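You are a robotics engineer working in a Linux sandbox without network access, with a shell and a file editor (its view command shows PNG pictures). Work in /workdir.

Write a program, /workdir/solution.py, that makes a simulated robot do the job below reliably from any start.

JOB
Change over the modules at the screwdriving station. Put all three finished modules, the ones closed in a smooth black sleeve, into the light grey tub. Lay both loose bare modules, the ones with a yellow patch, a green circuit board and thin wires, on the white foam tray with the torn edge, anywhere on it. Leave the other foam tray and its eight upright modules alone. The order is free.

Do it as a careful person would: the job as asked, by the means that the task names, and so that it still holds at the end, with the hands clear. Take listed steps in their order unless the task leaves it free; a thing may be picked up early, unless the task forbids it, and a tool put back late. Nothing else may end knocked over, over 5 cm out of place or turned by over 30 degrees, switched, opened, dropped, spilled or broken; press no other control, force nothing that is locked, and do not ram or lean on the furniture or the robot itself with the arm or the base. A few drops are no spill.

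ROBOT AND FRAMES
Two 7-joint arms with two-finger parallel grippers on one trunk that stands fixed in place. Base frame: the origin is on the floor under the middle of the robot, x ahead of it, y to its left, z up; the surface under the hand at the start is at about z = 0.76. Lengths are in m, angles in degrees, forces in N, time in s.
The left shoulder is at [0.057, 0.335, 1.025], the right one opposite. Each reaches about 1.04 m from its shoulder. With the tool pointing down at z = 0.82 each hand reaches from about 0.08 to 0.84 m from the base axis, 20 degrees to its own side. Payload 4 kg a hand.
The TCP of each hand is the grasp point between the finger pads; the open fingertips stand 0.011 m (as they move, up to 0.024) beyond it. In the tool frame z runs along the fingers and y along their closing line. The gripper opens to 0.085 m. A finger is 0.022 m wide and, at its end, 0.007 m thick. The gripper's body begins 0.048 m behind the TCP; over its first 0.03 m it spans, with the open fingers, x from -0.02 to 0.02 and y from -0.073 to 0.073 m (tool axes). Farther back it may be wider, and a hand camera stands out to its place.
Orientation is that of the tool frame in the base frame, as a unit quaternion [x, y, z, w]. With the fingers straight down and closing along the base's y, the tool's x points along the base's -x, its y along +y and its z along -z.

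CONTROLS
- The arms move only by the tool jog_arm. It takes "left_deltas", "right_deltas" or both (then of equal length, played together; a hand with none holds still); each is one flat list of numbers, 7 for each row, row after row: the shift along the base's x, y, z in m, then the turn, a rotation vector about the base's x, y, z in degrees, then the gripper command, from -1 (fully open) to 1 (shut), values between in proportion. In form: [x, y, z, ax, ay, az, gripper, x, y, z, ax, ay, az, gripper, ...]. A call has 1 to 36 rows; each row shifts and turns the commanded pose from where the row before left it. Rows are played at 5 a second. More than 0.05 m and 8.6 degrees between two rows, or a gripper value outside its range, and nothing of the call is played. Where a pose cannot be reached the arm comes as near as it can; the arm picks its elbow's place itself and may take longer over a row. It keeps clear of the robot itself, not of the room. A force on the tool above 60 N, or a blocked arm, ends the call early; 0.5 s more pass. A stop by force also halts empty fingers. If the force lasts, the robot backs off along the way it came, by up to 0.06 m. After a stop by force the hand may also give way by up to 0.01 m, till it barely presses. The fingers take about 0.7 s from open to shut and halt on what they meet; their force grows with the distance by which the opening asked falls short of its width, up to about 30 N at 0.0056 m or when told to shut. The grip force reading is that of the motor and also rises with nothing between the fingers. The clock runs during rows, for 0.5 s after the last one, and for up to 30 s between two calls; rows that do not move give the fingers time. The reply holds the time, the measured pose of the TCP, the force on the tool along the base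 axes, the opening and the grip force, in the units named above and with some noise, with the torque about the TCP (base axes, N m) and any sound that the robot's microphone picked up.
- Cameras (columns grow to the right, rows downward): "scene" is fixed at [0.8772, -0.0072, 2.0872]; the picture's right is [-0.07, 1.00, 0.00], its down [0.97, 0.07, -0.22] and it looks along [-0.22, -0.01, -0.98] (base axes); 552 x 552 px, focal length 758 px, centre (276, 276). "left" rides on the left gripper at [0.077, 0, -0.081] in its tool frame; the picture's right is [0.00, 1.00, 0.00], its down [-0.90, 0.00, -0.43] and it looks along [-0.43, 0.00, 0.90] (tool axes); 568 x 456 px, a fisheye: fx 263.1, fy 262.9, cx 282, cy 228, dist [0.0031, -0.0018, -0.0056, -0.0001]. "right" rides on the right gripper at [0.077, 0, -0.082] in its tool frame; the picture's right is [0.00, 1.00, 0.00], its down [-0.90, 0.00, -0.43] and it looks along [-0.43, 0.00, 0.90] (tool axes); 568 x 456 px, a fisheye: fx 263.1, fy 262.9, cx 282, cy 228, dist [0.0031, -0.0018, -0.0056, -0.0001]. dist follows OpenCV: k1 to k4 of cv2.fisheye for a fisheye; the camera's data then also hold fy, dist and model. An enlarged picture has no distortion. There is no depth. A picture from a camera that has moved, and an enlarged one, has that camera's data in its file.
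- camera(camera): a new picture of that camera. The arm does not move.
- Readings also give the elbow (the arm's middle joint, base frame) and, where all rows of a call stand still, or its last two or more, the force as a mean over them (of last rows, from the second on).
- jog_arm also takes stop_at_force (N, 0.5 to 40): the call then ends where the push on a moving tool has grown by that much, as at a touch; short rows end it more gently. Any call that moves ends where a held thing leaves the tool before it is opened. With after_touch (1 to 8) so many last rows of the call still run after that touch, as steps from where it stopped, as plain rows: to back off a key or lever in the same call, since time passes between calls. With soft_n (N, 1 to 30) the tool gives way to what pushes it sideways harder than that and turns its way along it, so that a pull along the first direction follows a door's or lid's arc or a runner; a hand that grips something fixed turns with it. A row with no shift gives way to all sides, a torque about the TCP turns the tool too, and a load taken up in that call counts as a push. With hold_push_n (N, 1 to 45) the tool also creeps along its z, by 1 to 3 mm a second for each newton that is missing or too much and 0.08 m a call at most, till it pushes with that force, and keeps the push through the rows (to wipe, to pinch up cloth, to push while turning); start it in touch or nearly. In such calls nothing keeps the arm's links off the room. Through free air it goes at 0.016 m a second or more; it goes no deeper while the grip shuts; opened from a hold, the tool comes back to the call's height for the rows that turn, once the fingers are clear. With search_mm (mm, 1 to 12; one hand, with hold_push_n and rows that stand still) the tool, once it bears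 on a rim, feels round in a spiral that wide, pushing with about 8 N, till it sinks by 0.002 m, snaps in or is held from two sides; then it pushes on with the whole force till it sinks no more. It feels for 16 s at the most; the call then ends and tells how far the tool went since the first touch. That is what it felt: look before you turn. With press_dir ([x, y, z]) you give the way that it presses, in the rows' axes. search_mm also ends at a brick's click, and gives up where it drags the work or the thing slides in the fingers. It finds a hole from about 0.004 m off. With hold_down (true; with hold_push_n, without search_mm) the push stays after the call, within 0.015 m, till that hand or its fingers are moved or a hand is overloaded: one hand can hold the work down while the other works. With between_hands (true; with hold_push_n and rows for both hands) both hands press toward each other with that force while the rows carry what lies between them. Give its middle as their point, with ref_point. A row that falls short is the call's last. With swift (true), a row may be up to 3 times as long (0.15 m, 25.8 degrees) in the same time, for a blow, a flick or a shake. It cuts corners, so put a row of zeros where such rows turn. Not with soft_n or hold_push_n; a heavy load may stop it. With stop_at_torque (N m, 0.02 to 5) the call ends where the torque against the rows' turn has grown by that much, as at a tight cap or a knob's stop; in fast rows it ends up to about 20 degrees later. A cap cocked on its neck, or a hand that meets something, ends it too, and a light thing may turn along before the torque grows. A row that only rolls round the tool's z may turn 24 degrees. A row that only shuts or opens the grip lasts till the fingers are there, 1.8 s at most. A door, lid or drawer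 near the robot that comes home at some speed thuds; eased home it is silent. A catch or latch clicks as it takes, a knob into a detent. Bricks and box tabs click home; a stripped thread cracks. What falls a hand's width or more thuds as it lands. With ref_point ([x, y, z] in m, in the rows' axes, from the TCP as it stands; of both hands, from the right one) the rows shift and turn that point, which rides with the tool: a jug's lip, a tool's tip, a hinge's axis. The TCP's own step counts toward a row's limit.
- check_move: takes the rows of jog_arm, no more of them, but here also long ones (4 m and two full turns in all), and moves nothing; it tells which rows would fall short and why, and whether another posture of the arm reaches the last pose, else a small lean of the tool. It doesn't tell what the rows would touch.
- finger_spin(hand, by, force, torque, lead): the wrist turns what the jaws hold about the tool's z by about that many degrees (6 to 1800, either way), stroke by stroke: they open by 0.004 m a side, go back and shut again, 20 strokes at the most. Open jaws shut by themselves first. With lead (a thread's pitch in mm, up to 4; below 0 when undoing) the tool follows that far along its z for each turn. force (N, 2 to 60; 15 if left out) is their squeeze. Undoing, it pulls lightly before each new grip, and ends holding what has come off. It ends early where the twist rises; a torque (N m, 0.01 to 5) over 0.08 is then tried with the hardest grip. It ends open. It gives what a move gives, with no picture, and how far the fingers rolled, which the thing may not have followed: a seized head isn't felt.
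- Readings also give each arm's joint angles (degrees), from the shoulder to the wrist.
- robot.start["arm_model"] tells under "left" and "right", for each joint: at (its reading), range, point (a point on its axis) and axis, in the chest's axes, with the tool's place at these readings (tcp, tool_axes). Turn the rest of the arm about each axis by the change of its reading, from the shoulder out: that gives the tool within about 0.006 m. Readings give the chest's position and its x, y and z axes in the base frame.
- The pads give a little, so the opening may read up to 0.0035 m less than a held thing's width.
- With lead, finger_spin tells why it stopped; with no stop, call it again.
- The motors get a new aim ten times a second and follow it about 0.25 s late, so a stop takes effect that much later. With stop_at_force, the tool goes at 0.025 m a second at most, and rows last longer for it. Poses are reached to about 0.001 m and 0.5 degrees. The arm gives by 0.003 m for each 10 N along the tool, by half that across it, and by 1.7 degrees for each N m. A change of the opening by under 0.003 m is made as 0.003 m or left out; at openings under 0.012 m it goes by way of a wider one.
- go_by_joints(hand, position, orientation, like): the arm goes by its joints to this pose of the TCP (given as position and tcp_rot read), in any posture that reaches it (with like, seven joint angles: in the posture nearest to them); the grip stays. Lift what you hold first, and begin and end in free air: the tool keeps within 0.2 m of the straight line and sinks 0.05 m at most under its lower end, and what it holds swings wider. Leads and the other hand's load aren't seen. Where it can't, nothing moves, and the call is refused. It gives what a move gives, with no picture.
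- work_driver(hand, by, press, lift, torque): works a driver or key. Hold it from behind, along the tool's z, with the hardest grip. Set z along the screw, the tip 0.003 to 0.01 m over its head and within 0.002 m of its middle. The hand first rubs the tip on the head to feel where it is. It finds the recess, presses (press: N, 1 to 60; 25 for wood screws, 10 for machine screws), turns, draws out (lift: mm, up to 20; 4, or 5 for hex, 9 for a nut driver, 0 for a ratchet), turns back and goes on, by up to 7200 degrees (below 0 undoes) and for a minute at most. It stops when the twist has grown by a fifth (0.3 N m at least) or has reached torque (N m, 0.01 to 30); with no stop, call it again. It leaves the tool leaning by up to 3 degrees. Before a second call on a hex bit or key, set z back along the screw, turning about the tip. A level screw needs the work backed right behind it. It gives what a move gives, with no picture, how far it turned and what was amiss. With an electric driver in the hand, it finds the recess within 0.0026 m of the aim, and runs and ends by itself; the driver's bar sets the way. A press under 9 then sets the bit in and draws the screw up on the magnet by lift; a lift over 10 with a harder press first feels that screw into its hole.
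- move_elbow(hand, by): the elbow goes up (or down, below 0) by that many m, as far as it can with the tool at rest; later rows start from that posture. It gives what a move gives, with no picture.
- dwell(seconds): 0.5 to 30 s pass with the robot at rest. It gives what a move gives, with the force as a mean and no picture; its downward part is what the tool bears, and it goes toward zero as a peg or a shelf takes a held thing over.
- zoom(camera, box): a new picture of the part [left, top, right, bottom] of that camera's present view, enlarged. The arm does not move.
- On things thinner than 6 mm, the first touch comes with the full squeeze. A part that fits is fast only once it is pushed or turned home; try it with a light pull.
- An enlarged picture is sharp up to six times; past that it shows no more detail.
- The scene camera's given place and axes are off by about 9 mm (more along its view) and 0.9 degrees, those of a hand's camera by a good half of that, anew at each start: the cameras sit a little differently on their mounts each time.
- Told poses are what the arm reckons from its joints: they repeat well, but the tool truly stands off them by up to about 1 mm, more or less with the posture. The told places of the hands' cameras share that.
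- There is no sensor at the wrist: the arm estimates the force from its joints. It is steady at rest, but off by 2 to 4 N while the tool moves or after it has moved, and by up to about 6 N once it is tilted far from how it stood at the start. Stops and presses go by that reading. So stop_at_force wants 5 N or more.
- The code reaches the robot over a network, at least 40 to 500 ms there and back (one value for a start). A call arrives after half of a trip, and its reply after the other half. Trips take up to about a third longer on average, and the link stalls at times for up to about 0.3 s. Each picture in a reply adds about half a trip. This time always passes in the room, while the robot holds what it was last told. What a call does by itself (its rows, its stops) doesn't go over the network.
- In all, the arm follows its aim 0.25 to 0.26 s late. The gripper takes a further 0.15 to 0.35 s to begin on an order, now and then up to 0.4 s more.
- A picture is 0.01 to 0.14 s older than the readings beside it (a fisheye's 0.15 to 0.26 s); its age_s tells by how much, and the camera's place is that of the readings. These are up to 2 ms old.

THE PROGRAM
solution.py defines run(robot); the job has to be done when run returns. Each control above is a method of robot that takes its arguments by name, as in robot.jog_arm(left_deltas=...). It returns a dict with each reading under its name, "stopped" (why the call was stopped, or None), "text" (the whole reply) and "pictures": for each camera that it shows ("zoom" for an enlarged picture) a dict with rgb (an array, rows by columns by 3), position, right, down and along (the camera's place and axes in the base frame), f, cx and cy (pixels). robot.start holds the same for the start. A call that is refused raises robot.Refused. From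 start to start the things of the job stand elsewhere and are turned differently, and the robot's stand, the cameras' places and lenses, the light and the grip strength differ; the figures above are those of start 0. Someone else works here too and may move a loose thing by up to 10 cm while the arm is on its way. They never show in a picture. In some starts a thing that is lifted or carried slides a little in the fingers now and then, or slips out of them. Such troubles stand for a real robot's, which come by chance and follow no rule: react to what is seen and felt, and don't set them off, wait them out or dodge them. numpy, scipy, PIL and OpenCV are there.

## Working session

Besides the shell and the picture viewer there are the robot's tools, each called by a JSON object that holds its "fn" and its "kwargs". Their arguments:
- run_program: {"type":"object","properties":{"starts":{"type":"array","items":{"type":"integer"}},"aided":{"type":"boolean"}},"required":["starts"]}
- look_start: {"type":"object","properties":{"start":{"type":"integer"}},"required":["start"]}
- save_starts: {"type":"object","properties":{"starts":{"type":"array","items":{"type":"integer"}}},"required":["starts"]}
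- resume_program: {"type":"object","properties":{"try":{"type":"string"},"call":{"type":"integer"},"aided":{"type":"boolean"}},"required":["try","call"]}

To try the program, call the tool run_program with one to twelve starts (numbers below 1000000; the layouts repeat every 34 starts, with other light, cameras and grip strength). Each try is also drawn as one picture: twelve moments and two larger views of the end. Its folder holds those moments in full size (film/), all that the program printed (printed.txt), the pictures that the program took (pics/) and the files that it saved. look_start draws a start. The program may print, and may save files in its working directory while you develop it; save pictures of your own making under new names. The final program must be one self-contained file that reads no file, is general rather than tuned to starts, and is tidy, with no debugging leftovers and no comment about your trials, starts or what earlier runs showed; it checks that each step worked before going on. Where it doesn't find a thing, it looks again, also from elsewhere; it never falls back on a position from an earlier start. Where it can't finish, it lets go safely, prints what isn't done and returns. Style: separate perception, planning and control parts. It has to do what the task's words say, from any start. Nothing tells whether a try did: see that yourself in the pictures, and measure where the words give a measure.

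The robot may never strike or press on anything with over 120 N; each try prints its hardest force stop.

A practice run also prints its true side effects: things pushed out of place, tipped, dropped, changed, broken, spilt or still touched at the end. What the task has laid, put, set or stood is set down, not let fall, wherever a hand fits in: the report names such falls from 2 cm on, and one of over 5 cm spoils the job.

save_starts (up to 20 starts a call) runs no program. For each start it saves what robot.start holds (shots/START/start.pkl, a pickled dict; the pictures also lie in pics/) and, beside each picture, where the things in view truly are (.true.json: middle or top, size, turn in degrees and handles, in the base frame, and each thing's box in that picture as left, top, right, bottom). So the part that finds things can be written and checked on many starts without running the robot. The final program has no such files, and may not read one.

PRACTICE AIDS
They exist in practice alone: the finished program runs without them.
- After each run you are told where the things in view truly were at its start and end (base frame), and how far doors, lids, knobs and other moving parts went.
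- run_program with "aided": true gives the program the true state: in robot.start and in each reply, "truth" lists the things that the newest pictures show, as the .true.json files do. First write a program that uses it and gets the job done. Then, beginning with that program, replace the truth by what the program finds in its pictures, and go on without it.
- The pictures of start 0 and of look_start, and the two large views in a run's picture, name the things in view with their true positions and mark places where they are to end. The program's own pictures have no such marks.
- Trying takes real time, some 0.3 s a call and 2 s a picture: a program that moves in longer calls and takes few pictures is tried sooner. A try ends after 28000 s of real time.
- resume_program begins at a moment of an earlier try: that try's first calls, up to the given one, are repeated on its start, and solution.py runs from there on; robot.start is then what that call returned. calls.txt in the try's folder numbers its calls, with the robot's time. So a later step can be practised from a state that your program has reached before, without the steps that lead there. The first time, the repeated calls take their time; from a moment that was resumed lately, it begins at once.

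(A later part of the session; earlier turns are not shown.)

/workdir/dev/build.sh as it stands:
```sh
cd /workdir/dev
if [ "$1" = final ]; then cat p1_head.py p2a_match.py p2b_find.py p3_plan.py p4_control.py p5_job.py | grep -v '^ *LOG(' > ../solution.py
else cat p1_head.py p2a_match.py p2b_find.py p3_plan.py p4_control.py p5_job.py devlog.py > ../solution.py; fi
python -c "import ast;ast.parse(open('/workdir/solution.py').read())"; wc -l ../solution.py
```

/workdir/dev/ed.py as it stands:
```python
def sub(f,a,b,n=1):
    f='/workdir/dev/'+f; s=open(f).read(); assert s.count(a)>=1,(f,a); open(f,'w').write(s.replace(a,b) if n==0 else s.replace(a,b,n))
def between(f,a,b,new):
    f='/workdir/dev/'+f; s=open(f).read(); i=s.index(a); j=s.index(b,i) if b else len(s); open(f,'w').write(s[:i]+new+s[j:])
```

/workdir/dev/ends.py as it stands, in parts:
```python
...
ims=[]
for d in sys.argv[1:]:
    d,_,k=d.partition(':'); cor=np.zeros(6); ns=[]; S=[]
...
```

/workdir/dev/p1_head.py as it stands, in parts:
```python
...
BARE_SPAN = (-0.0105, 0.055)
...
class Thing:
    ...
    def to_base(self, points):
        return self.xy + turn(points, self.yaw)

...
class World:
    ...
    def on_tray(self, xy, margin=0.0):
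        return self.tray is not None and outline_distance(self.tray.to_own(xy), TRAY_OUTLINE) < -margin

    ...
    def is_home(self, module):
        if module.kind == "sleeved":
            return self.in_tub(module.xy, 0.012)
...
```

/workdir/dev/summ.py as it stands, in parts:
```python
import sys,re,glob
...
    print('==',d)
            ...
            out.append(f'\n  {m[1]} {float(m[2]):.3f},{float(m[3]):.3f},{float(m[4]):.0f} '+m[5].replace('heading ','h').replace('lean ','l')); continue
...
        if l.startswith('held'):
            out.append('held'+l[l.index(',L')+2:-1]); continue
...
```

{"fn": "run_program", "kwargs": {"starts": [36,41,42,43], "aided": true}}

```text
start 36: the program ran to its end; ended at 585 s after 189 calls; force stops 0; side effects: electronics module was let fall 3 cm into its place; picture: runs/018_start36/film.png
truly, at the start (base frame, m): finished module middle [0.775, -0.133, 0.783], turned -91.0 degrees; pass tub middle [0.75, 0.128, 0.777], turned -91.0 degrees; finished module middle [0.84, -0.09, 0.783], turned -91.0 degrees; sleeved module middle [0.491, -0.066, 0.769], turned 154.0 degrees; electronics module middle [0.491, 0.099, 0.769], turned 77.0 degrees; torn foam tray top [0.789, -0.1, 0.774], turned -95.0 degrees; electronics module middle [0.593, 0.048, 0.769], turned -176.0 degrees; screwdriver direction switch middle [0.54, -0.355, 0.8], slid to -0.004 (shut -0.004, open 0.004); screwdriver trigger middle [0.59, -0.32, 0.803], turned to -0.0 degrees (shut 0.0, open 3.0); vibration dial middle [0.757, -0.367, 1.068], turned to -0.0 degrees (shut -110.0, open 110.0); clear screw tube middle [0.651, -0.316, 0.823]; separator door middle [0.767, -0.3, 0.974], turned to 0.0 degrees (shut 0.0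, open 110.0); tape strip middle [0.692, 0.057, 0.76], turned -92.0 degrees; auto-feed screwdriver middle [0.632, -0.269, 0.782], turned -141.0 degrees
truly, at the end (base frame, m): finished module middle [0.732, 0.108, 0.773], turned -93.0 degrees; pass tub middle [0.751, 0.13, 0.777], turned -94.0 degrees; finished module middle [0.77, 0.106, 0.773], turned -94.0 degrees; sleeved module middle [0.75, 0.168, 0.773], turned 173.0 degrees; electronics module middle [0.772, -0.068, 0.783], turned -5.0 degrees; torn foam tray top [0.789, -0.099, 0.774], turned -95.0 degrees; electronics module middle [0.74, -0.121, 0.783], turned 178.0 degrees; screwdriver direction switch middle [0.54, -0.355, 0.8], slid to -0.004 (shut -0.004, open 0.004); screwdriver trigger middle [0.59, -0.32, 0.803], turned to -0.0 degrees (shut 0.0, open 3.0); clear screw tube middle [0.651, -0.316, 0.823]; auto-feed screwdriver middle [0.632, -0.269, 0.782], turned -141.0 degrees; screwdriver hose bundle middle [0.664, -0.433, 0.767]; separator door middle [0.767, -0.3, 0.974], turned to 0.0 degrees (shut 0.0, open 110.0)
truly, parts that move: screwdriver direction switch slides from -4 (shut) to 4 (open) mm: -4 at the start, -4 to -4 on the way, -4 at the end; screwdriver trigger turns from 0 (shut) to 3 (open) degrees: -0 at the start, -0 to -0 on the way, -0 at the end; vibration dial turns from -110 (shut) to 110 (open) degrees: -0 at the start, -0 to -0 on the way, -0 at the end; separator door turns from 0 (shut) to 110 (open) degrees: 0 at the start, 0 to 0 on the way, 0 at the end; manual feed button slides from 0 (shut) to 2 (open) mm: -0 at the start, -0 to -0 on the way, -0 at the end; change bit button slides from 0 (shut) to 2 (open) mm: -0 at the start, -0 to -0 on the way, -0 at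 the end
The sleeved module slipped out of the left hand; looking for it.
The sleeved module slipped out of the left hand; looking for it.
The bare module slipped out of the right hand; looking for it.
The bare module slipped out of the right hand; looking for it.
Done: three modules in the tub, two on the tray.
cpu 220

start 41: the program ran to its end; ended at 426 s after 146 calls; force stops 0; side effects: none; picture: runs/018_start41/film.png
truly, at the start (base frame, m): finished module middle [0.804, -0.208, 0.783], turned -92.0 degrees; pass tub middle [0.781, 0.054, 0.777], turned -92.0 degrees; finished module middle [0.87, -0.166, 0.783], turned -92.0 degrees; sleeved module middle [0.495, -0.121, 0.769], turned -97.0 degrees; electronics module middle [0.671, 0.185, 0.769], turned 45.0 degrees; torn foam tray top [0.819, -0.174, 0.774], turned -95.0 degrees; electronics module middle [0.552, -0.037, 0.769], turned 87.0 degrees; tape strip middle [0.723, -0.017, 0.76], turned -92.0 degrees; screwdriver direction switch middle [0.568, -0.428, 0.8], slid to -0.004 (shut -0.004, open 0.004)
truly, at the end (base frame, m): finished module middle [0.758, 0.013, 0.791], turned -86.0 degrees; pass tub middle [0.781, 0.054, 0.777], turned -92.0 degrees; finished module middle [0.764, 0.035, 0.773], turned -98.0 degrees; sleeved module middle [0.787, 0.092, 0.773], turned -4.0 degrees; electronics module middle [0.834, -0.14, 0.783], turned -21.0 degrees; torn foam tray top [0.819, -0.174, 0.774], turned -95.0 degrees; electronics module middle [0.809, -0.203, 0.783], turned -3.0 degrees; screwdriver direction switch middle [0.568, -0.428, 0.8], slid to -0.004 (shut -0.004, open 0.004); screwdriver trigger middle [0.618, -0.393, 0.803], turned to -0.0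 degrees (shut 0.0, open 3.0); auto-feed screwdriver middle [0.66, -0.343, 0.782], turned -142.0 degrees; clear screw tube middle [0.679, -0.39, 0.823]; screwdriver hose bundle middle [0.692, -0.507, 0.767]; feeder power switch middle [0.757, -0.512, 1.075], turned to 24.0 degrees (shut -24.0, open 24.0); vibration dial middle [0.785, -0.442, 1.068], turned to -0.0 degrees (shut -110.0, open 110.0); separator door middle [0.795, -0.374, 0.974], turned to 0.0 degrees (shut 0.0, open 110.0); module holder middle [0.715, 0.556, 0.775], turned -89.0 degrees
truly, parts that move: screwdriver direction switch slides from -4 (shut) to 4 (open) mm: -4 at the start, -4 to -4 on the way, -4 at the end; screwdriver trigger turns from 0 (shut) to 3 (open) degrees: -0 at the start, -0 to -0 on the way, -0 at the end; feeder power switch turns from -24 (shut) to 24 (open) degrees: 24 at the start, 24 to 24 on the way, 24 at the end; vibration dial turns from -110 (shut) to 110 (open) degrees: -0 at the start, -0 to -0 on the way, -0 at the end; separator door turns from 0 (shut) to 110 (open) degrees: 0 at the start, 0 to 0 on the way, 0 at the end; manual feed button slides from 0 (shut) to 2 (open) mm: -0 at the start, -0 to -0 on the way, -0 at the end; change bit button slides from 0 (shut) to 2 (open) mm: -0 at the start, -0 to -0 on the way, -0 at the end
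The sleeved module slipped out of the right hand; looking for it.
The sleeved module slipped out of the left hand; looking for it.
The sleeved module slipped out of the right hand; looking for it.
The bare module slipped out of the right hand; looking for it.
Done: three modules in the tub, two on the tray.
cpu 178

start 42: the program ran to its end; ended at 1023 s after 351 calls; force stops 0; side effects: electronics module was let fall 3 cm into its place; picture: runs/018_start42/film.png
truly, at the start (base frame, m): finished module middle [0.767, -0.119, 0.783], turned -88.0 degrees; pass tub middle [0.726, 0.141, 0.777], turned -88.0 degrees; finished module middle [0.83, -0.072, 0.783], turned -88.0 degrees; sleeved module middle [0.634, -0.019, 0.769], turned -117.0 degrees; electronics module middle [0.433, 0.181, 0.769], turned -161.0 degrees; torn foam tray top [0.78, -0.084, 0.774], turned -91.0 degrees; electronics module middle [0.615, 0.134, 0.769], turned 41.0 degrees; screwdriver trigger middle [0.595, -0.316, 0.803], turned to -0.0 degrees (shut 0.0, open 3.0); vibration dial middle [0.764, -0.353, 1.068], turned to -0.0 degrees (shut -110.0, open 110.0); screwdriver direction switch middle [0.547, -0.354, 0.8], slid to -0.004 (shut -0.004, open 0.004); separator door middle [0.77, -0.285, 0.974], turned to 0.0 degrees (shut 0.0, open 110.0); clear screw tube middle [0.655, -0.309, 0.823]; feeder power switch middle [0.741, -0.425, 1.075], turned to 24.0 degrees (shut -24.0, open 24.0); auto-feed screwdriver middle [0.633, -0.264, 0.782], turned -138.0 degrees; screwdriver hose bundle middle [0.676, -0.424, 0.767]; screw feeder middle [0.872, -0.394, 0.91], turned -171.0 degrees
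truly, at the end (base frame, m): finished module middle [0.708, 0.118, 0.773], turned -86.0 degrees; pass tub middle [0.726, 0.141, 0.777], turned -88.0 degrees; finished module middle [0.747, 0.119, 0.773], turned -88.0 degrees; sleeved module middle [0.725, 0.179, 0.773], turned 177.0 degrees; electronics module middle [0.692, -0.066, 0.779], turned 55.0 degrees; torn foam tray top [0.781, -0.084, 0.774], turned -91.0 degrees; electronics module middle [0.78, -0.053, 0.781], turned -1.0 degrees; screwdriver direction switch middle [0.547, -0.354, 0.8], slid to -0.004 (shut -0.004, open 0.004); screwdriver trigger middle [0.595, -0.316, 0.803], turned to -0.0 degrees (shut 0.0, open 3.0); clear screw tube middle [0.655, -0.309, 0.823]; auto-feed screwdriver middle [0.633, -0.264, 0.782], turned -138.0 degrees; feeder power switch middle [0.741, -0.425, 1.075], turned to 24.0 degrees (shut -24.0, open 24.0); screwdriver hose bundle middle [0.676, -0.424, 0.767]; module holder middle [0.626, 0.637, 0.775], turned -85.0 degrees; vibration dial middle [0.764, -0.353, 1.068], turned to -0.0 degrees (shut -110.0, open 110.0); separator door middle [0.77, -0.285, 0.974], turned to 0.0 degrees (shut 0.0, open 110.0)
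truly, parts that move: screwdriver trigger turns from 0 (shut) to 3 (open) degrees: -0 at the start, -0 to -0 on the way, -0 at the end; vibration dial turns from -110 (shut) to 110 (open) degrees: -0 at the start, -0 to -0 on the way, -0 at the end; screwdriver direction switch slides from -4 (shut) to 4 (open) mm: -4 at the start, -4 to -4 on the way, -4 at the end; separator door turns from 0 (shut) to 110 (open) degrees: 0 at the start, 0 to 0 on the way, 0 at the end; feeder power switch turns from -24 (shut) to 24 (open) degrees: 24 at the start, 24 to 24 on the way, 24 at the end; manual feed button slides from 0 (shut) to 2 (open) mm: -0 at the start, -0 to -0 on the way, -0 at the end; change bit button slides from 0 (shut) to 2 (open) mm: -0 at the start, -0 to -0 on the way, -0 at the end
The bare module slipped out of the right hand; looking for it.
The bare module slipped out of the left hand; looking for it.
The bare module slipped out of the left hand; looking for it.
The bare module slipped out of the right hand; looking for it.
The bare module slipped out of the right hand; looking for it.
Not done: 1 bare module(s) not seen on the tray
cpu 412

start 43: the program ran to its end; ended at 387 s after 128 calls; force stops 0; side effects: electronics module was let fall 3 cm into its place; electronics module was let fall 3 cm into its place; picture: runs/018_start43/film.png
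truly, at the start (base frame, m): finished module middle [0.831, -0.161, 0.783], turned -91.0 degrees; pass tub middle [0.807, 0.1, 0.777], turned -91.0 degrees; finished module middle [0.897, -0.118, 0.783], turned -91.0 degrees; sleeved module middle [0.611, -0.112, 0.769], turned 92.0 degrees; electronics module middle [0.679, 0.164, 0.769], turned 62.0 degrees; torn foam tray top [0.846, -0.128, 0.774], turned -95.0 degrees; electronics module middle [0.715, -0.052, 0.769], turned 41.0 degrees; screwdriver direction switch middle [0.596, -0.382, 0.8], slid to -0.004 (shut -0.004, open 0.004); screwdriver trigger middle [0.646, -0.347, 0.803], turned to -0.0 degrees (shut 0.0, open 3.0); clear screw tube middle [0.707, -0.344, 0.823]; auto-feed screwdriver middle [0.688, -0.297, 0.782], turned -141.0 degrees; vibration dial middle [0.813, -0.395, 1.068], turned to -0.0 degrees (shut -110.0, open 110.0); separator door middle [0.823, -0.328, 0.974], turned to 0.0 degrees (shut 0.0, open 110.0)
truly, at the end (base frame, m): finished module middle [0.826, 0.072, 0.773], turned -88.0 degrees; pass tub middle [0.807, 0.098, 0.777], turned -91.0 degrees; finished module middle [0.787, 0.064, 0.773], turned -83.0 degrees; sleeved module middle [0.795, 0.127, 0.773], turned 173.0 degrees; electronics module middle [0.821, -0.15, 0.783], turned 3.0 degrees; torn foam tray top [0.846, -0.128, 0.774], turned -95.0 degrees; electronics module middle [0.832, -0.096, 0.783], turned -1.0 degrees; screwdriver direction switch middle [0.596, -0.382, 0.8], slid to -0.004 (shut -0.004, open 0.004); screwdriver trigger middle [0.646, -0.347, 0.803], turned to -0.0 degrees (shut 0.0, open 3.0); auto-feed screwdriver middle [0.688, -0.297, 0.782], turned -141.0 degrees; clear screw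 tube middle [0.707, -0.344, 0.823]; screwdriver hose bundle middle [0.72, -0.46, 0.767]
truly, parts that move: screwdriver direction switch slides from -4 (shut) to 4 (open) mm: -4 at the start, -4 to -4 on the way, -4 at the end; screwdriver trigger turns from 0 (shut) to 3 (open) degrees: -0 at the start, -0 to -0 on the way, -0 at the end; vibration dial turns from -110 (shut) to 110 (open) degrees: -0 at the start, -0 to -0 on the way, -0 at the end; separator door turns from 0 (shut) to 110 (open) degrees: 0 at the start, 0 to 0 on the way, 0 at the end; feeder power switch turns from -24 (shut) to 24 (open) degrees: 24 at the start, 24 to 24 on the way, 24 at the end; manual feed button slides from 0 (shut) to 2 (open) mm: -0 at the start, -0 to -0 on the way, -0 at the end; change bit button slides from 0 (shut) to 2 (open) mm: -0 at the start, -0 to -0 on the way, -0 at the end
The sleeved module slipped out of the left hand; looking for it.
The sleeved module slipped out of the left hand; looking for it.
The sleeved module slipped out of the right hand; looking for it.
The bare module slipped out of the right hand; looking for it.
The bare module slipped out of the right hand; looking for it.
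Done: three modules in the tub, two on the tray.
cpu 160
```

```bash
cd /workdir && python - <<'E'
exec(open('/workdir/dev/ed.py').read())
sub('summ.py',"        if l.startswith('held'):","        if '-v' not in FLAGS and (l.startswith('held') or l.startswith('spot') and 'None' not in l and float(l.split()[-3])<1.5 and abs(float(l.split()[-1]))<0.003): continue\n        if l.startswith('held'):")
sub('summ.py',"for d in sys.argv[1:]:","FLAGS=[a for a in sys.argv if a[0]=='-']\nfor d in [a for a in sys.argv[1:] if a[0]!='-']:")
E
python dev/summ.py runs/018_start* | cut -c1-300
```

```text
== runs/018_start36
SU[sl.75 sl.44 sl.33 ba.47 ba.43] | 
  sleeved 0.497,-0.067,154 left l24 h-26 layout 0.2 t 40.7 | grip 0.0353 0.0354 | DROPPED sleeved | lumps [([0.686, 0.155], -171)] | SU[sl.44 sl.33 ba.47 ba.43 sl.00] | 
  sleeved 0.686,0.155,-171 left l0 h9 righting 1.7 t 95.2 | grip 0.0317 0.0354 | SU[sl.71 sl.44 sl.32 ba.47 ba.43] | 
  sleeved 0.559,-0.035,141 left l24 h-39 layout 0.2 t 145.3 | grip 0.0353 0.0354 | DROPPED sleeved | SU[sl.45 sl.45 sl.33 ba.47 ba.43] | 
  sleeved 0.668,0.117,170 left l24 h-10 layout 0.2 t 198.2 | grip 0.0353 0.0354 | touch 0.0008 True | SU[sl.58 sl.45 sl.32 ba.47 ba.43] | 
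  sleeved 0.838,-0.086,-92 left l42 h-2 layout 1.7 t 268.8 | grip 0.0389 0.039 | touch 0.0013 True | SU[sl.57 sl.49 sl.45 ba.47 ba.43] | 
  sleeved 0.774,-0.128,-91 right l30 h-1 layout 1.7 t 332.5 | grip 0.0393 0.039 | touch -0.0003 True | SU[sl.57 sl.39 sl.31 ba.47 ba.43] | 
  bare 0.616,0.049,-176 right l24 h4 tray 0.2 t 396.1 | grip 0.0353 0.0354 | DROPPED bare | SU[sl.57 sl.39 sl.32 ba.47 ba.26] | 
  bare 0.489,0.079,76 right l24 h76 tray 0.7 t 455.2 | grip 0.0353 0.0354 | DROPPED bare | SU[sl.57 sl.38 sl.32 ba.40 ba.26] | 
  bare 0.668,-0.031,3 right l24 h3 tray 0.7 t 506.2 | grip 0.0353 0.0354 | touch -0.0003 True | SU[sl.57 sl.39 sl.32 ba.42 ba.26]
== runs/018_start41
SU[sl.73 sl.47 sl.35 ba.41 ba.31] | 
  sleeved 0.492,-0.123,-96 left l24 h-96 layout 0.6 t 38.4 | grip 0.0352 0.0354 | touch 0.0008 True | SU[sl.50 sl.48 sl.35 ba.41 ba.31] | 
  sleeved 0.872,-0.166,90 right l30 h0 layout 1.4 t 109.1 | grip 0.0393 0.039 | DROPPED sleeved | SU[sl.65 sl.50 sl.47 ba.41 ba.31] | 
  sleeved 0.787,0.034,-94 left l30 h-4 layout 3.5 t 163.8 | grip 0.0393 0.039 | DROPPED sleeved | SU[sl.65 sl.50 sl.47 ba.41 ba.31] | 
  sleeved 0.806,-0.206,-91 right l30 h-1 layout 3.0 t 217.1 | grip 0.0396 0.039 | DROPPED sleeved | SU[sl.52 sl.50 ba.41 ba.31] | 
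  bare 0.652,0.171,45 right l24 h45 tray 0.1 t 264.6 | grip 0.0352 0.0354 | spot tray 3.9765 slid -0.0003 | touch -0.0003 False | SU[sl.49 sl.46 ba.41 ba.33] | 
  bare 0.547,-0.063,87 right l21 h87 tray 0.8 t 323.6 | grip 0.0352 0.0354 | DROPPED bare | SU[sl.50 sl.47 ba.33 ba.28] | SE[sl.50 sl.47 ba.39 ba.38] | SE[sl.50 sl.47 sl.22 ba.39 ba.38]
== runs/018_start42
SU[sl.72 sl.59 sl.50 ba.49 ba.43] | 
  sleeved 0.635,-0.017,-117 right l33 h63 layout 1.0 t 38.3 | SU[sl.72 sl.59 sl.49 ba.49 ba.43] | 
  sleeved 0.601,0.033,-114 right l33 h66 layout 1.0 t 71.7 | grip 0.0353 0.0354 | touch 0.0006 True | SU[sl.60 sl.59 sl.49 ba.49 ba.43] | 
  sleeved 0.831,-0.069,-87 right l30 h3 layout 1.5 t 141.4 | grip 0.0388 0.039 | touch 0.0056 True | SU[sl.60 sl.59 sl.59 ba.49 ba.43] | 
  sleeved 0.767,-0.117,-87 right l30 h3 layout 1.9 t 201.3 | grip 0.0395 0.039 | touch 0.0005 True | SU[sl.64 sl.61 sl.61 ba.49 ba.43] | 
  bare 0.596,0.119,41 right l24 h41 tray 0.1 t 262.6 | grip 0.035 0.0354 | touch 0.0005 True | SU[sl.64 sl.61 sl.61 ba.43 ba.32] | 
  bare 0.448,0.187,-161 right l24 h19 tray 0.3 t 317.9 | grip 0.0353 0.0354 | DROPPED bare | lumps [([0.731, -0.098], 174)] | SU[sl.64 sl.61 sl.60 ba.32 ba.00] | 
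  bare 0.731,-0.098,174 right l0 h-6 righting 3.3 t 368.5 | grip 0.0338 0.0354 | lumps [([0.547, 0.032], -146)] | SU[sl.64 sl.61 sl.60 ba.33 ba.00] | 
  bare 0.546,0.032,-146 right l-21 h34 righting 1.5 t 415.7 | grip 0.0334 0.0354 | SU[sl.64 sl.61 sl.60 ba.45 ba.33] | 
  bare 0.541,0.043,87 left l24 h-93 turning 1.9 t 465.3 | grip 0.0353 0.0354 | DROPPED bare | SU[sl.64 sl.61 sl.60 ba.42 ba.33] | 
  bare 0.477,0.107,123 left l24 h-57 turning 1.4 t 521.0 | grip 0.0353 0.0354 | DROPPED bare | SU[sl.64 sl.61 sl.60 ba.40 ba.33] | 
  bare 0.481,0.102,114 left l24 h-66 turning 1.5 t 573.0 | grip 0.0353 0.0354 | touch 0.0008 True | grip 0.0334 0.0354 | grip 0.0338 0.0354 | SU[sl.64 sl.61 sl.60 ba.46 ba.33] | 
  bare 0.520,0.030,-59 right l24 h121 tray 1.2 t 683.8 | grip 0.0353 0.0354 | DROPPED bare | lumps [([0.731, -0.109], -164)] | SU[sl.64 sl.61 sl.61 ba.33 ba.00] | 
  bare 0.731,-0.109,-164 right l-21 h16 righting 3.5 t 736.3 | grip 0.0331 0.0354 |    stopped: stopped in row 15 (right hand): the held thing left the tool; the commanded pose is now the measured one t 772.7 | SU[sl.64 sl.61 sl.60 ba.47 ba.33] | 
  bare 0.510,0.018,-128 right l24 h52 turning 1.6 t 777.6 | grip 0.0353 0.0354 | spot turning 1.5543 slid 0.0 | touch 0.0017 True | grip 0.0338 0.0354 | grip 0.0338 0.0354 | SU[sl.64 sl.61 sl.61 ba.46 ba.34] | 
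  bare 0.498,-0.015,1 right l21 h1 tray 0.4 t 893.5 | grip 0.0353 0.0354 | DROPPED bare | lumps [([0.686, -0.093], -114)] | SU[sl.64 sl.61 sl.61 ba.33 ba.00] | 
  bare 0.685,-0.093,-114 right l-21 h66 righting 3.7 t 940.5 | grip 0.0 0.0354 | PICK FAILED 0.0017 | SU[sl.64 sl.61 sl.61 ba.34 ba.32] | 
  bare 0.678,-0.085,58 right l9 h58 tray 6.9 t 978.6 | lumps [([0.681, -0.087], -114)] | SU[sl.64 sl.61 sl.61 ba.32 ba.00]
== runs/018_start43
SU[sl.75 sl.53 sl.42 ba.44 ba.42] | 
  sleeved 0.612,-0.114,93 left l24 h-87 layout 0.6 t 39.3 | grip 0.0352 0.0354 | DROPPED sleeved | SU[sl.53 sl.43 sl.35 ba.44 ba.42] | 
  sleeved 0.734,0.111,175 left l24 h-5 layout 0.2 t 94.5 | grip 0.0352 0.0354 | DROPPED sleeved | SU[sl.68 sl.53 sl.43 ba.44 ba.42] | 
  sleeved 0.895,-0.113,-91 right l42 h-1 layout 1.9 t 146.3 | grip 0.0388 0.039 | DROPPED sleeved | SU[sl.67 sl.53 sl.52 ba.44 ba.42] | 
  sleeved 0.830,-0.155,-90 right l33 h0 layout 3.0 t 199.1 | grip 0.0388 0.039 | spot layout 1.6276 slid 0.0002 | touch 0.0009 True | SU[sl.67 sl.55 sl.51 ba.44 ba.42] | 
  bare 0.699,-0.065,41 right l24 h41 tray 0.1 t 258.3 | grip 0.0348 0.0354 | DROPPED bare | SU[sl.66 sl.55 sl.51 ba.42 ba.39] | 
  bare 0.669,0.146,62 right l21 h62 tray 0.3 t 315.8 | grip 0.0352 0.0354 | DROPPED bare | SU[sl.66 sl.55 sl.51 ba.38 ba.34]
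```

```bash
cd /workdir && grep -n "^DROP" dev/devlog.py && python - <<'E'
exec(open('/workdir/dev/ed.py').read())
sub('p1_head.py','''        well_on = self.on_tray(module.xy, 0.015) and self.on_tray(module.to_base((0.022, 0)), 0.022)
        return well_on and not module.askew and not module.face_down''','''        ends = module.to_base([(end, 0) for end in BARE_SPAN])
        wholly_on = np.all(self.on_tray(ends, 0.003)) and self.on_tray(ends.mean(axis=0), 0.022)
        return wholly_on and not module.askew and not module.face_down''')
E
bash dev/build.sh final; awk 'length>120{print FILENAME":"FNR": "length}' solution.py; python -m pyflakes solution.py 2>&1 | head; sed -n '/^# The job/,$p' solution.py
```

```text
39:DROP = 0.0
1308 ../solution.py
solution.py:755: 122
solution.py:992: 121
solution.py:994: 124
python3.13: No module named pyflakes
# The job
# ----------------------------------------------------------------------------------------------

MAX_MOVES = 24
# Where a hand hovers to look over the bench, and how far ahead of it the square that it looks at lies.
LOOKOUTS = ((0.62, 0.0), (0.62, 0.14), (0.62, -0.14), (0.40, 0.17), (0.40, -0.17))
LOOKOUT_Z, LOOKOUT_LEAN, LOOKOUT_AHEAD = BENCH_Z + 0.2, 30, 0.13


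class Job:
    """Looks, plans one move, carries it out and looks again, until every module is where it belongs."""

    def __init__(self, robot):
        self.arms, self.planner = Arms(robot), Planner(robot.start)
        self.eyes = Eyes(robot, self.arms)
        self.world = World()

    def go_to_lookout(self, hand, xy):
        self.arms.set_opening(hand, MAX_OPENING, now=False)
        return self.arms.travel(hand, HandPose(np.array([*xy, LOOKOUT_Z]), 0, LOOKOUT_LEAN))

    def calibrate(self):
        """Finds out how the cameras truly sit."""
        for hand in HANDS:
            if any(self.go_to_lookout(hand, xy) and self.eyes.calibrate_hand(hand) for xy in LOOKOUTS[:3]):
                self.world = find_station(self.eyes.hand_view(hand), self.world, WORK_CENTRE, WORK_HALF)
            self.arms.park(hand)
        self.eyes.calibrate_scene(self.world)

    def survey(self):
        for hand in HANDS:
            self.arms.park(hand)
        self.world = self.eyes.survey(self.world)

    def sees_everything(self):
        return self.world.tub and self.world.tray and not self.world.unseen_kinds()

    def search(self):
        """Looks over the bench with the hands' cameras for what the scene camera does not show."""
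        for xy in LOOKOUTS:
            if self.sees_everything():
                break
            hand = "left" if xy[1] > 0 else "right"
            if self.go_to_lookout(hand, xy):
                self.world = self.eyes.look_around(hand, self.world, np.add(xy, (LOOKOUT_AHEAD, 0)))
            self.arms.park(hand)

    def holding(self, hand):
        return self.arms.grip[hand] > 0.9 and self.arms.opening(hand) > 0.012

    def approach(self, move):
        """Brings the open hand over the module and plans afresh from what its camera shows; None if it is not there."""
        hand = move.hold.hand
        for _ in range(4):
            self.arms.set_opening(hand, max(move.opening, 0.06), now=False)
            over = move.pick.shifted(ahead=-0.012, up=CARRY_Z - move.module.z)
            near = np.linalg.norm(self.arms.pose(hand).xyz - over.xyz) < 0.12
            if not (self.arms.move(hand, over) if near else self.arms.travel(hand, over)):
                return None
            self.world, _ = self.eyes.look(hand, self.world, move.module.xy)
            module = min(self.world.of_kind(move.module.kind), default=move.module,
                         key=lambda other: np.linalg.norm(other.xy - move.module.xy))
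            if module is move.module or module.likeness < 0.28 or np.linalg.norm(module.xy - move.module.xy) > 0.035:
                return None
            fresh = self.planner.plan([module], move.goal, self.world, [hand])
            if fresh is None:
                return None
            settled = (np.linalg.norm(fresh.pick.xyz - move.pick.xyz) < 0.015
                       and abs(wrap(fresh.pick.heading - move.pick.heading)) < 20)
            move = fresh
            if settled:
                return move
        return None

    def pick(self, move):
        """Takes the module and lifts it to carrying height; True if the hand holds it as planned."""
        hand, hold, arms = move.hold.hand, move.hold, self.arms
        over = move.pick.shifted(up=CARRY_Z - move.module.z)
        arms.set_opening(hand, move.opening, now=False)
        if not arms.move(hand, over):
            return False
        arms.align(hand, over)
        if arms.lower(hand, move.pick.xyz[2]) < move.pick.xyz[2] + 0.0025:
            arms.set_opening(hand, 0.0)
            if abs(arms.opening(hand) - hold.width) < (0.022 if move.goal == "righting" else 0.003):
                arms.move(hand, over, step=0.015)
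                return self.holding(hand)
            arms.set_opening(hand, move.opening)
        self.planner.failed_picks.append(move.pick)
        arms.move(hand, over, step=0.015)
        return False

    def carry(self, hold, pose):
        """Takes the held module, low over the bench, to above a pose; False if it was lost on the way."""
        over = replace(pose, xyz=np.array([*pose.xyz[:2], CARRY_Z - hold.offset[2]]))
        return self.arms.move(hold.hand, over, step=0.03) and self.holding(hold.hand)

    def set_down(self, hold, spot, leeway):
        """Lowers the module until it touches and lets go, unless it touches more than `leeway` too early."""
        hand, arms, pose = hold.hand, self.arms, hold.hand_pose(spot)
        over = pose.shifted(up=CARRY_Z - spot.z)
        arms.align(hand, over)
        touched = arms.lower(hand, pose.xyz[2] - 0.004, creep=0.009)
        down = self.holding(hand) and touched - pose.xyz[2] < leeway
        if down:
            arms.set_opening(hand, max(arms.opening(hand), hold.width) + RELEASE_PLAY)
        arms.rise(hand, over.xyz[2])
        return down

    def make_room(self, hold, spot):
        """Pushes the first module in the tub against the end wall, to leave room for the fingers beside it."""
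        hand, arms, level = hold.hand, self.arms, self.arms.frame(hold.hand)[0][2]
        start, end = wall_push(hold, spot, self.world.tub)
        arms.set_opening(hand, 0.0, now=False)
        if arms.move(hand, start.shifted(up=level - start.xyz[2]), step=0.01):
            if arms.lower(hand, start.xyz[2]) < start.xyz[2] + 0.0025:
                arms.move(hand, end, end.toward(start, 0.003), step=0.004)
            arms.rise(hand, level)

    def tip(self, move):
        """Takes a module without a closer look and sets it down tilted; True if it got there."""
        hand = move.hold.hand
        self.arms.set_opening(hand, move.opening, now=False)
        carried = (self.arms.travel(hand, move.pick.shifted(up=CARRY_Z - move.module.z)) and self.pick(move)
                   and self.carry(move.hold, move.hold.hand_pose(move.spot)))
        self.let_go()
        return carried

    def turn_over(self, hand, module):
        """Rolls a face-down bare module onto its cap and on to its back."""
        hold, tilted = turning_holds(hand)
        quarter_turn = Move(module, tilted, hold.hand_pose(module), RIGHTING_OPENING, "righting", module, 0.0)
        if self.tip(quarter_turn):
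            self.tip(quarter_turn)

    def follow_up(self, goal, hold, spot):
        """What is left to do once a module has been set down at its spot."""
        if goal == "layout" and hold.width == MODULE_WIDTH and len(free_tub_places(self.world)) == len(TUB_LAYOUT):
            self.make_room(hold, spot)
        elif goal == "turning":
            self.turn_over(hold.hand, spot)
        else:
            self.world.modules.append(spot)

    def place(self, move):
        """Lays the held module at the move's goal or, failing that, on the bench."""
        hold, hand = move.hold, move.hold.hand
        self.world = self.world.without(move.module)
        for goal, leeway in ((move.goal, 0.009), (move.goal, 0.012), ("bench", 0.015), ("bench", np.inf)):
            spot = self.planner.best_spot(hold, goal, self.world)[0]
            if spot is not None and self.carry(hold, hold.hand_pose(spot).shifted(ahead=-0.06)):
                pose = self.arms.pose(hand)
                self.world, seen = self.eyes.look(hand, self.world, spot.xy, held=hold.module_at(pose))
                hold = hold if seen is None else hold.as_seen(seen, pose)
                spot, cost = self.planner.best_spot(hold, goal, self.world)
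                if spot is not None and self.carry(hold, hold.hand_pose(spot)) and self.set_down(hold, spot, leeway):
                    self.follow_up(goal, hold, spot)
                    return
            if not self.holding(hand):
                print(f"The {hold.kind} module slipped out of the {hand} hand; looking for it.")
                return

    def carry_out(self, move):
        """Takes the move's module and sets it down again; False if it could not be taken."""
        if move.goal == "righting":
            return self.tip(move)
        move = self.approach(move)
        taken = move is not None and self.pick(move)
        if taken:
            self.place(move)
        self.let_go()
        return taken

    def let_go(self):
        """Sets down whatever a hand still holds, where it is."""
        for hand in filter(self.holding, HANDS):
            level = self.arms.frame(hand)[0][2]
            self.arms.lower(hand, BENCH_Z + 0.01)
            self.arms.set_opening(hand, self.arms.opening(hand) + RELEASE_PLAY)
            self.arms.rise(hand, level)

    def at_home(self):
        return Counter(module.kind for module in self.world.modules if self.world.is_home(module))

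    def shortfall(self):
        """What is not done, in words."""
        homes = {"sleeved": "in the tub", "bare": "on the tray"}
        return [f"{count} {kind} module(s) not seen {homes[kind]}"
                for kind, count in (Counter(WANTED) - self.at_home()).items()]

    def next_move(self):
        """The next move, after a search if need be; None when nothing is left that can be done."""
        move = self.planner.next_move(self.world)
        if move is None and not self.sees_everything():
            self.search()
            move = self.planner.next_move(self.world)
        return move

    def work(self):
        self.arms.unfold()
        self.calibrate()
        self.survey()
        for _ in range(MAX_MOVES):
            move = self.next_move()
            if move is None:
                break
            before = self.at_home()
            if not self.carry_out(move):
                self.eyes.doubt(move.module)
            self.survey()
            self.planner.take_note(move, progress=bool(self.at_home() - before))


def run(robot):
    job = Job(robot)
    try:
        job.work()
    except robot.Refused as refusal:
        print(f"The robot refused a call: {refusal}")
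        job.let_go()
    missing = job.shortfall()
    print("Not done: " + "; ".join(missing) if missing else "Done: three modules in the tub, two on the tray.")
```

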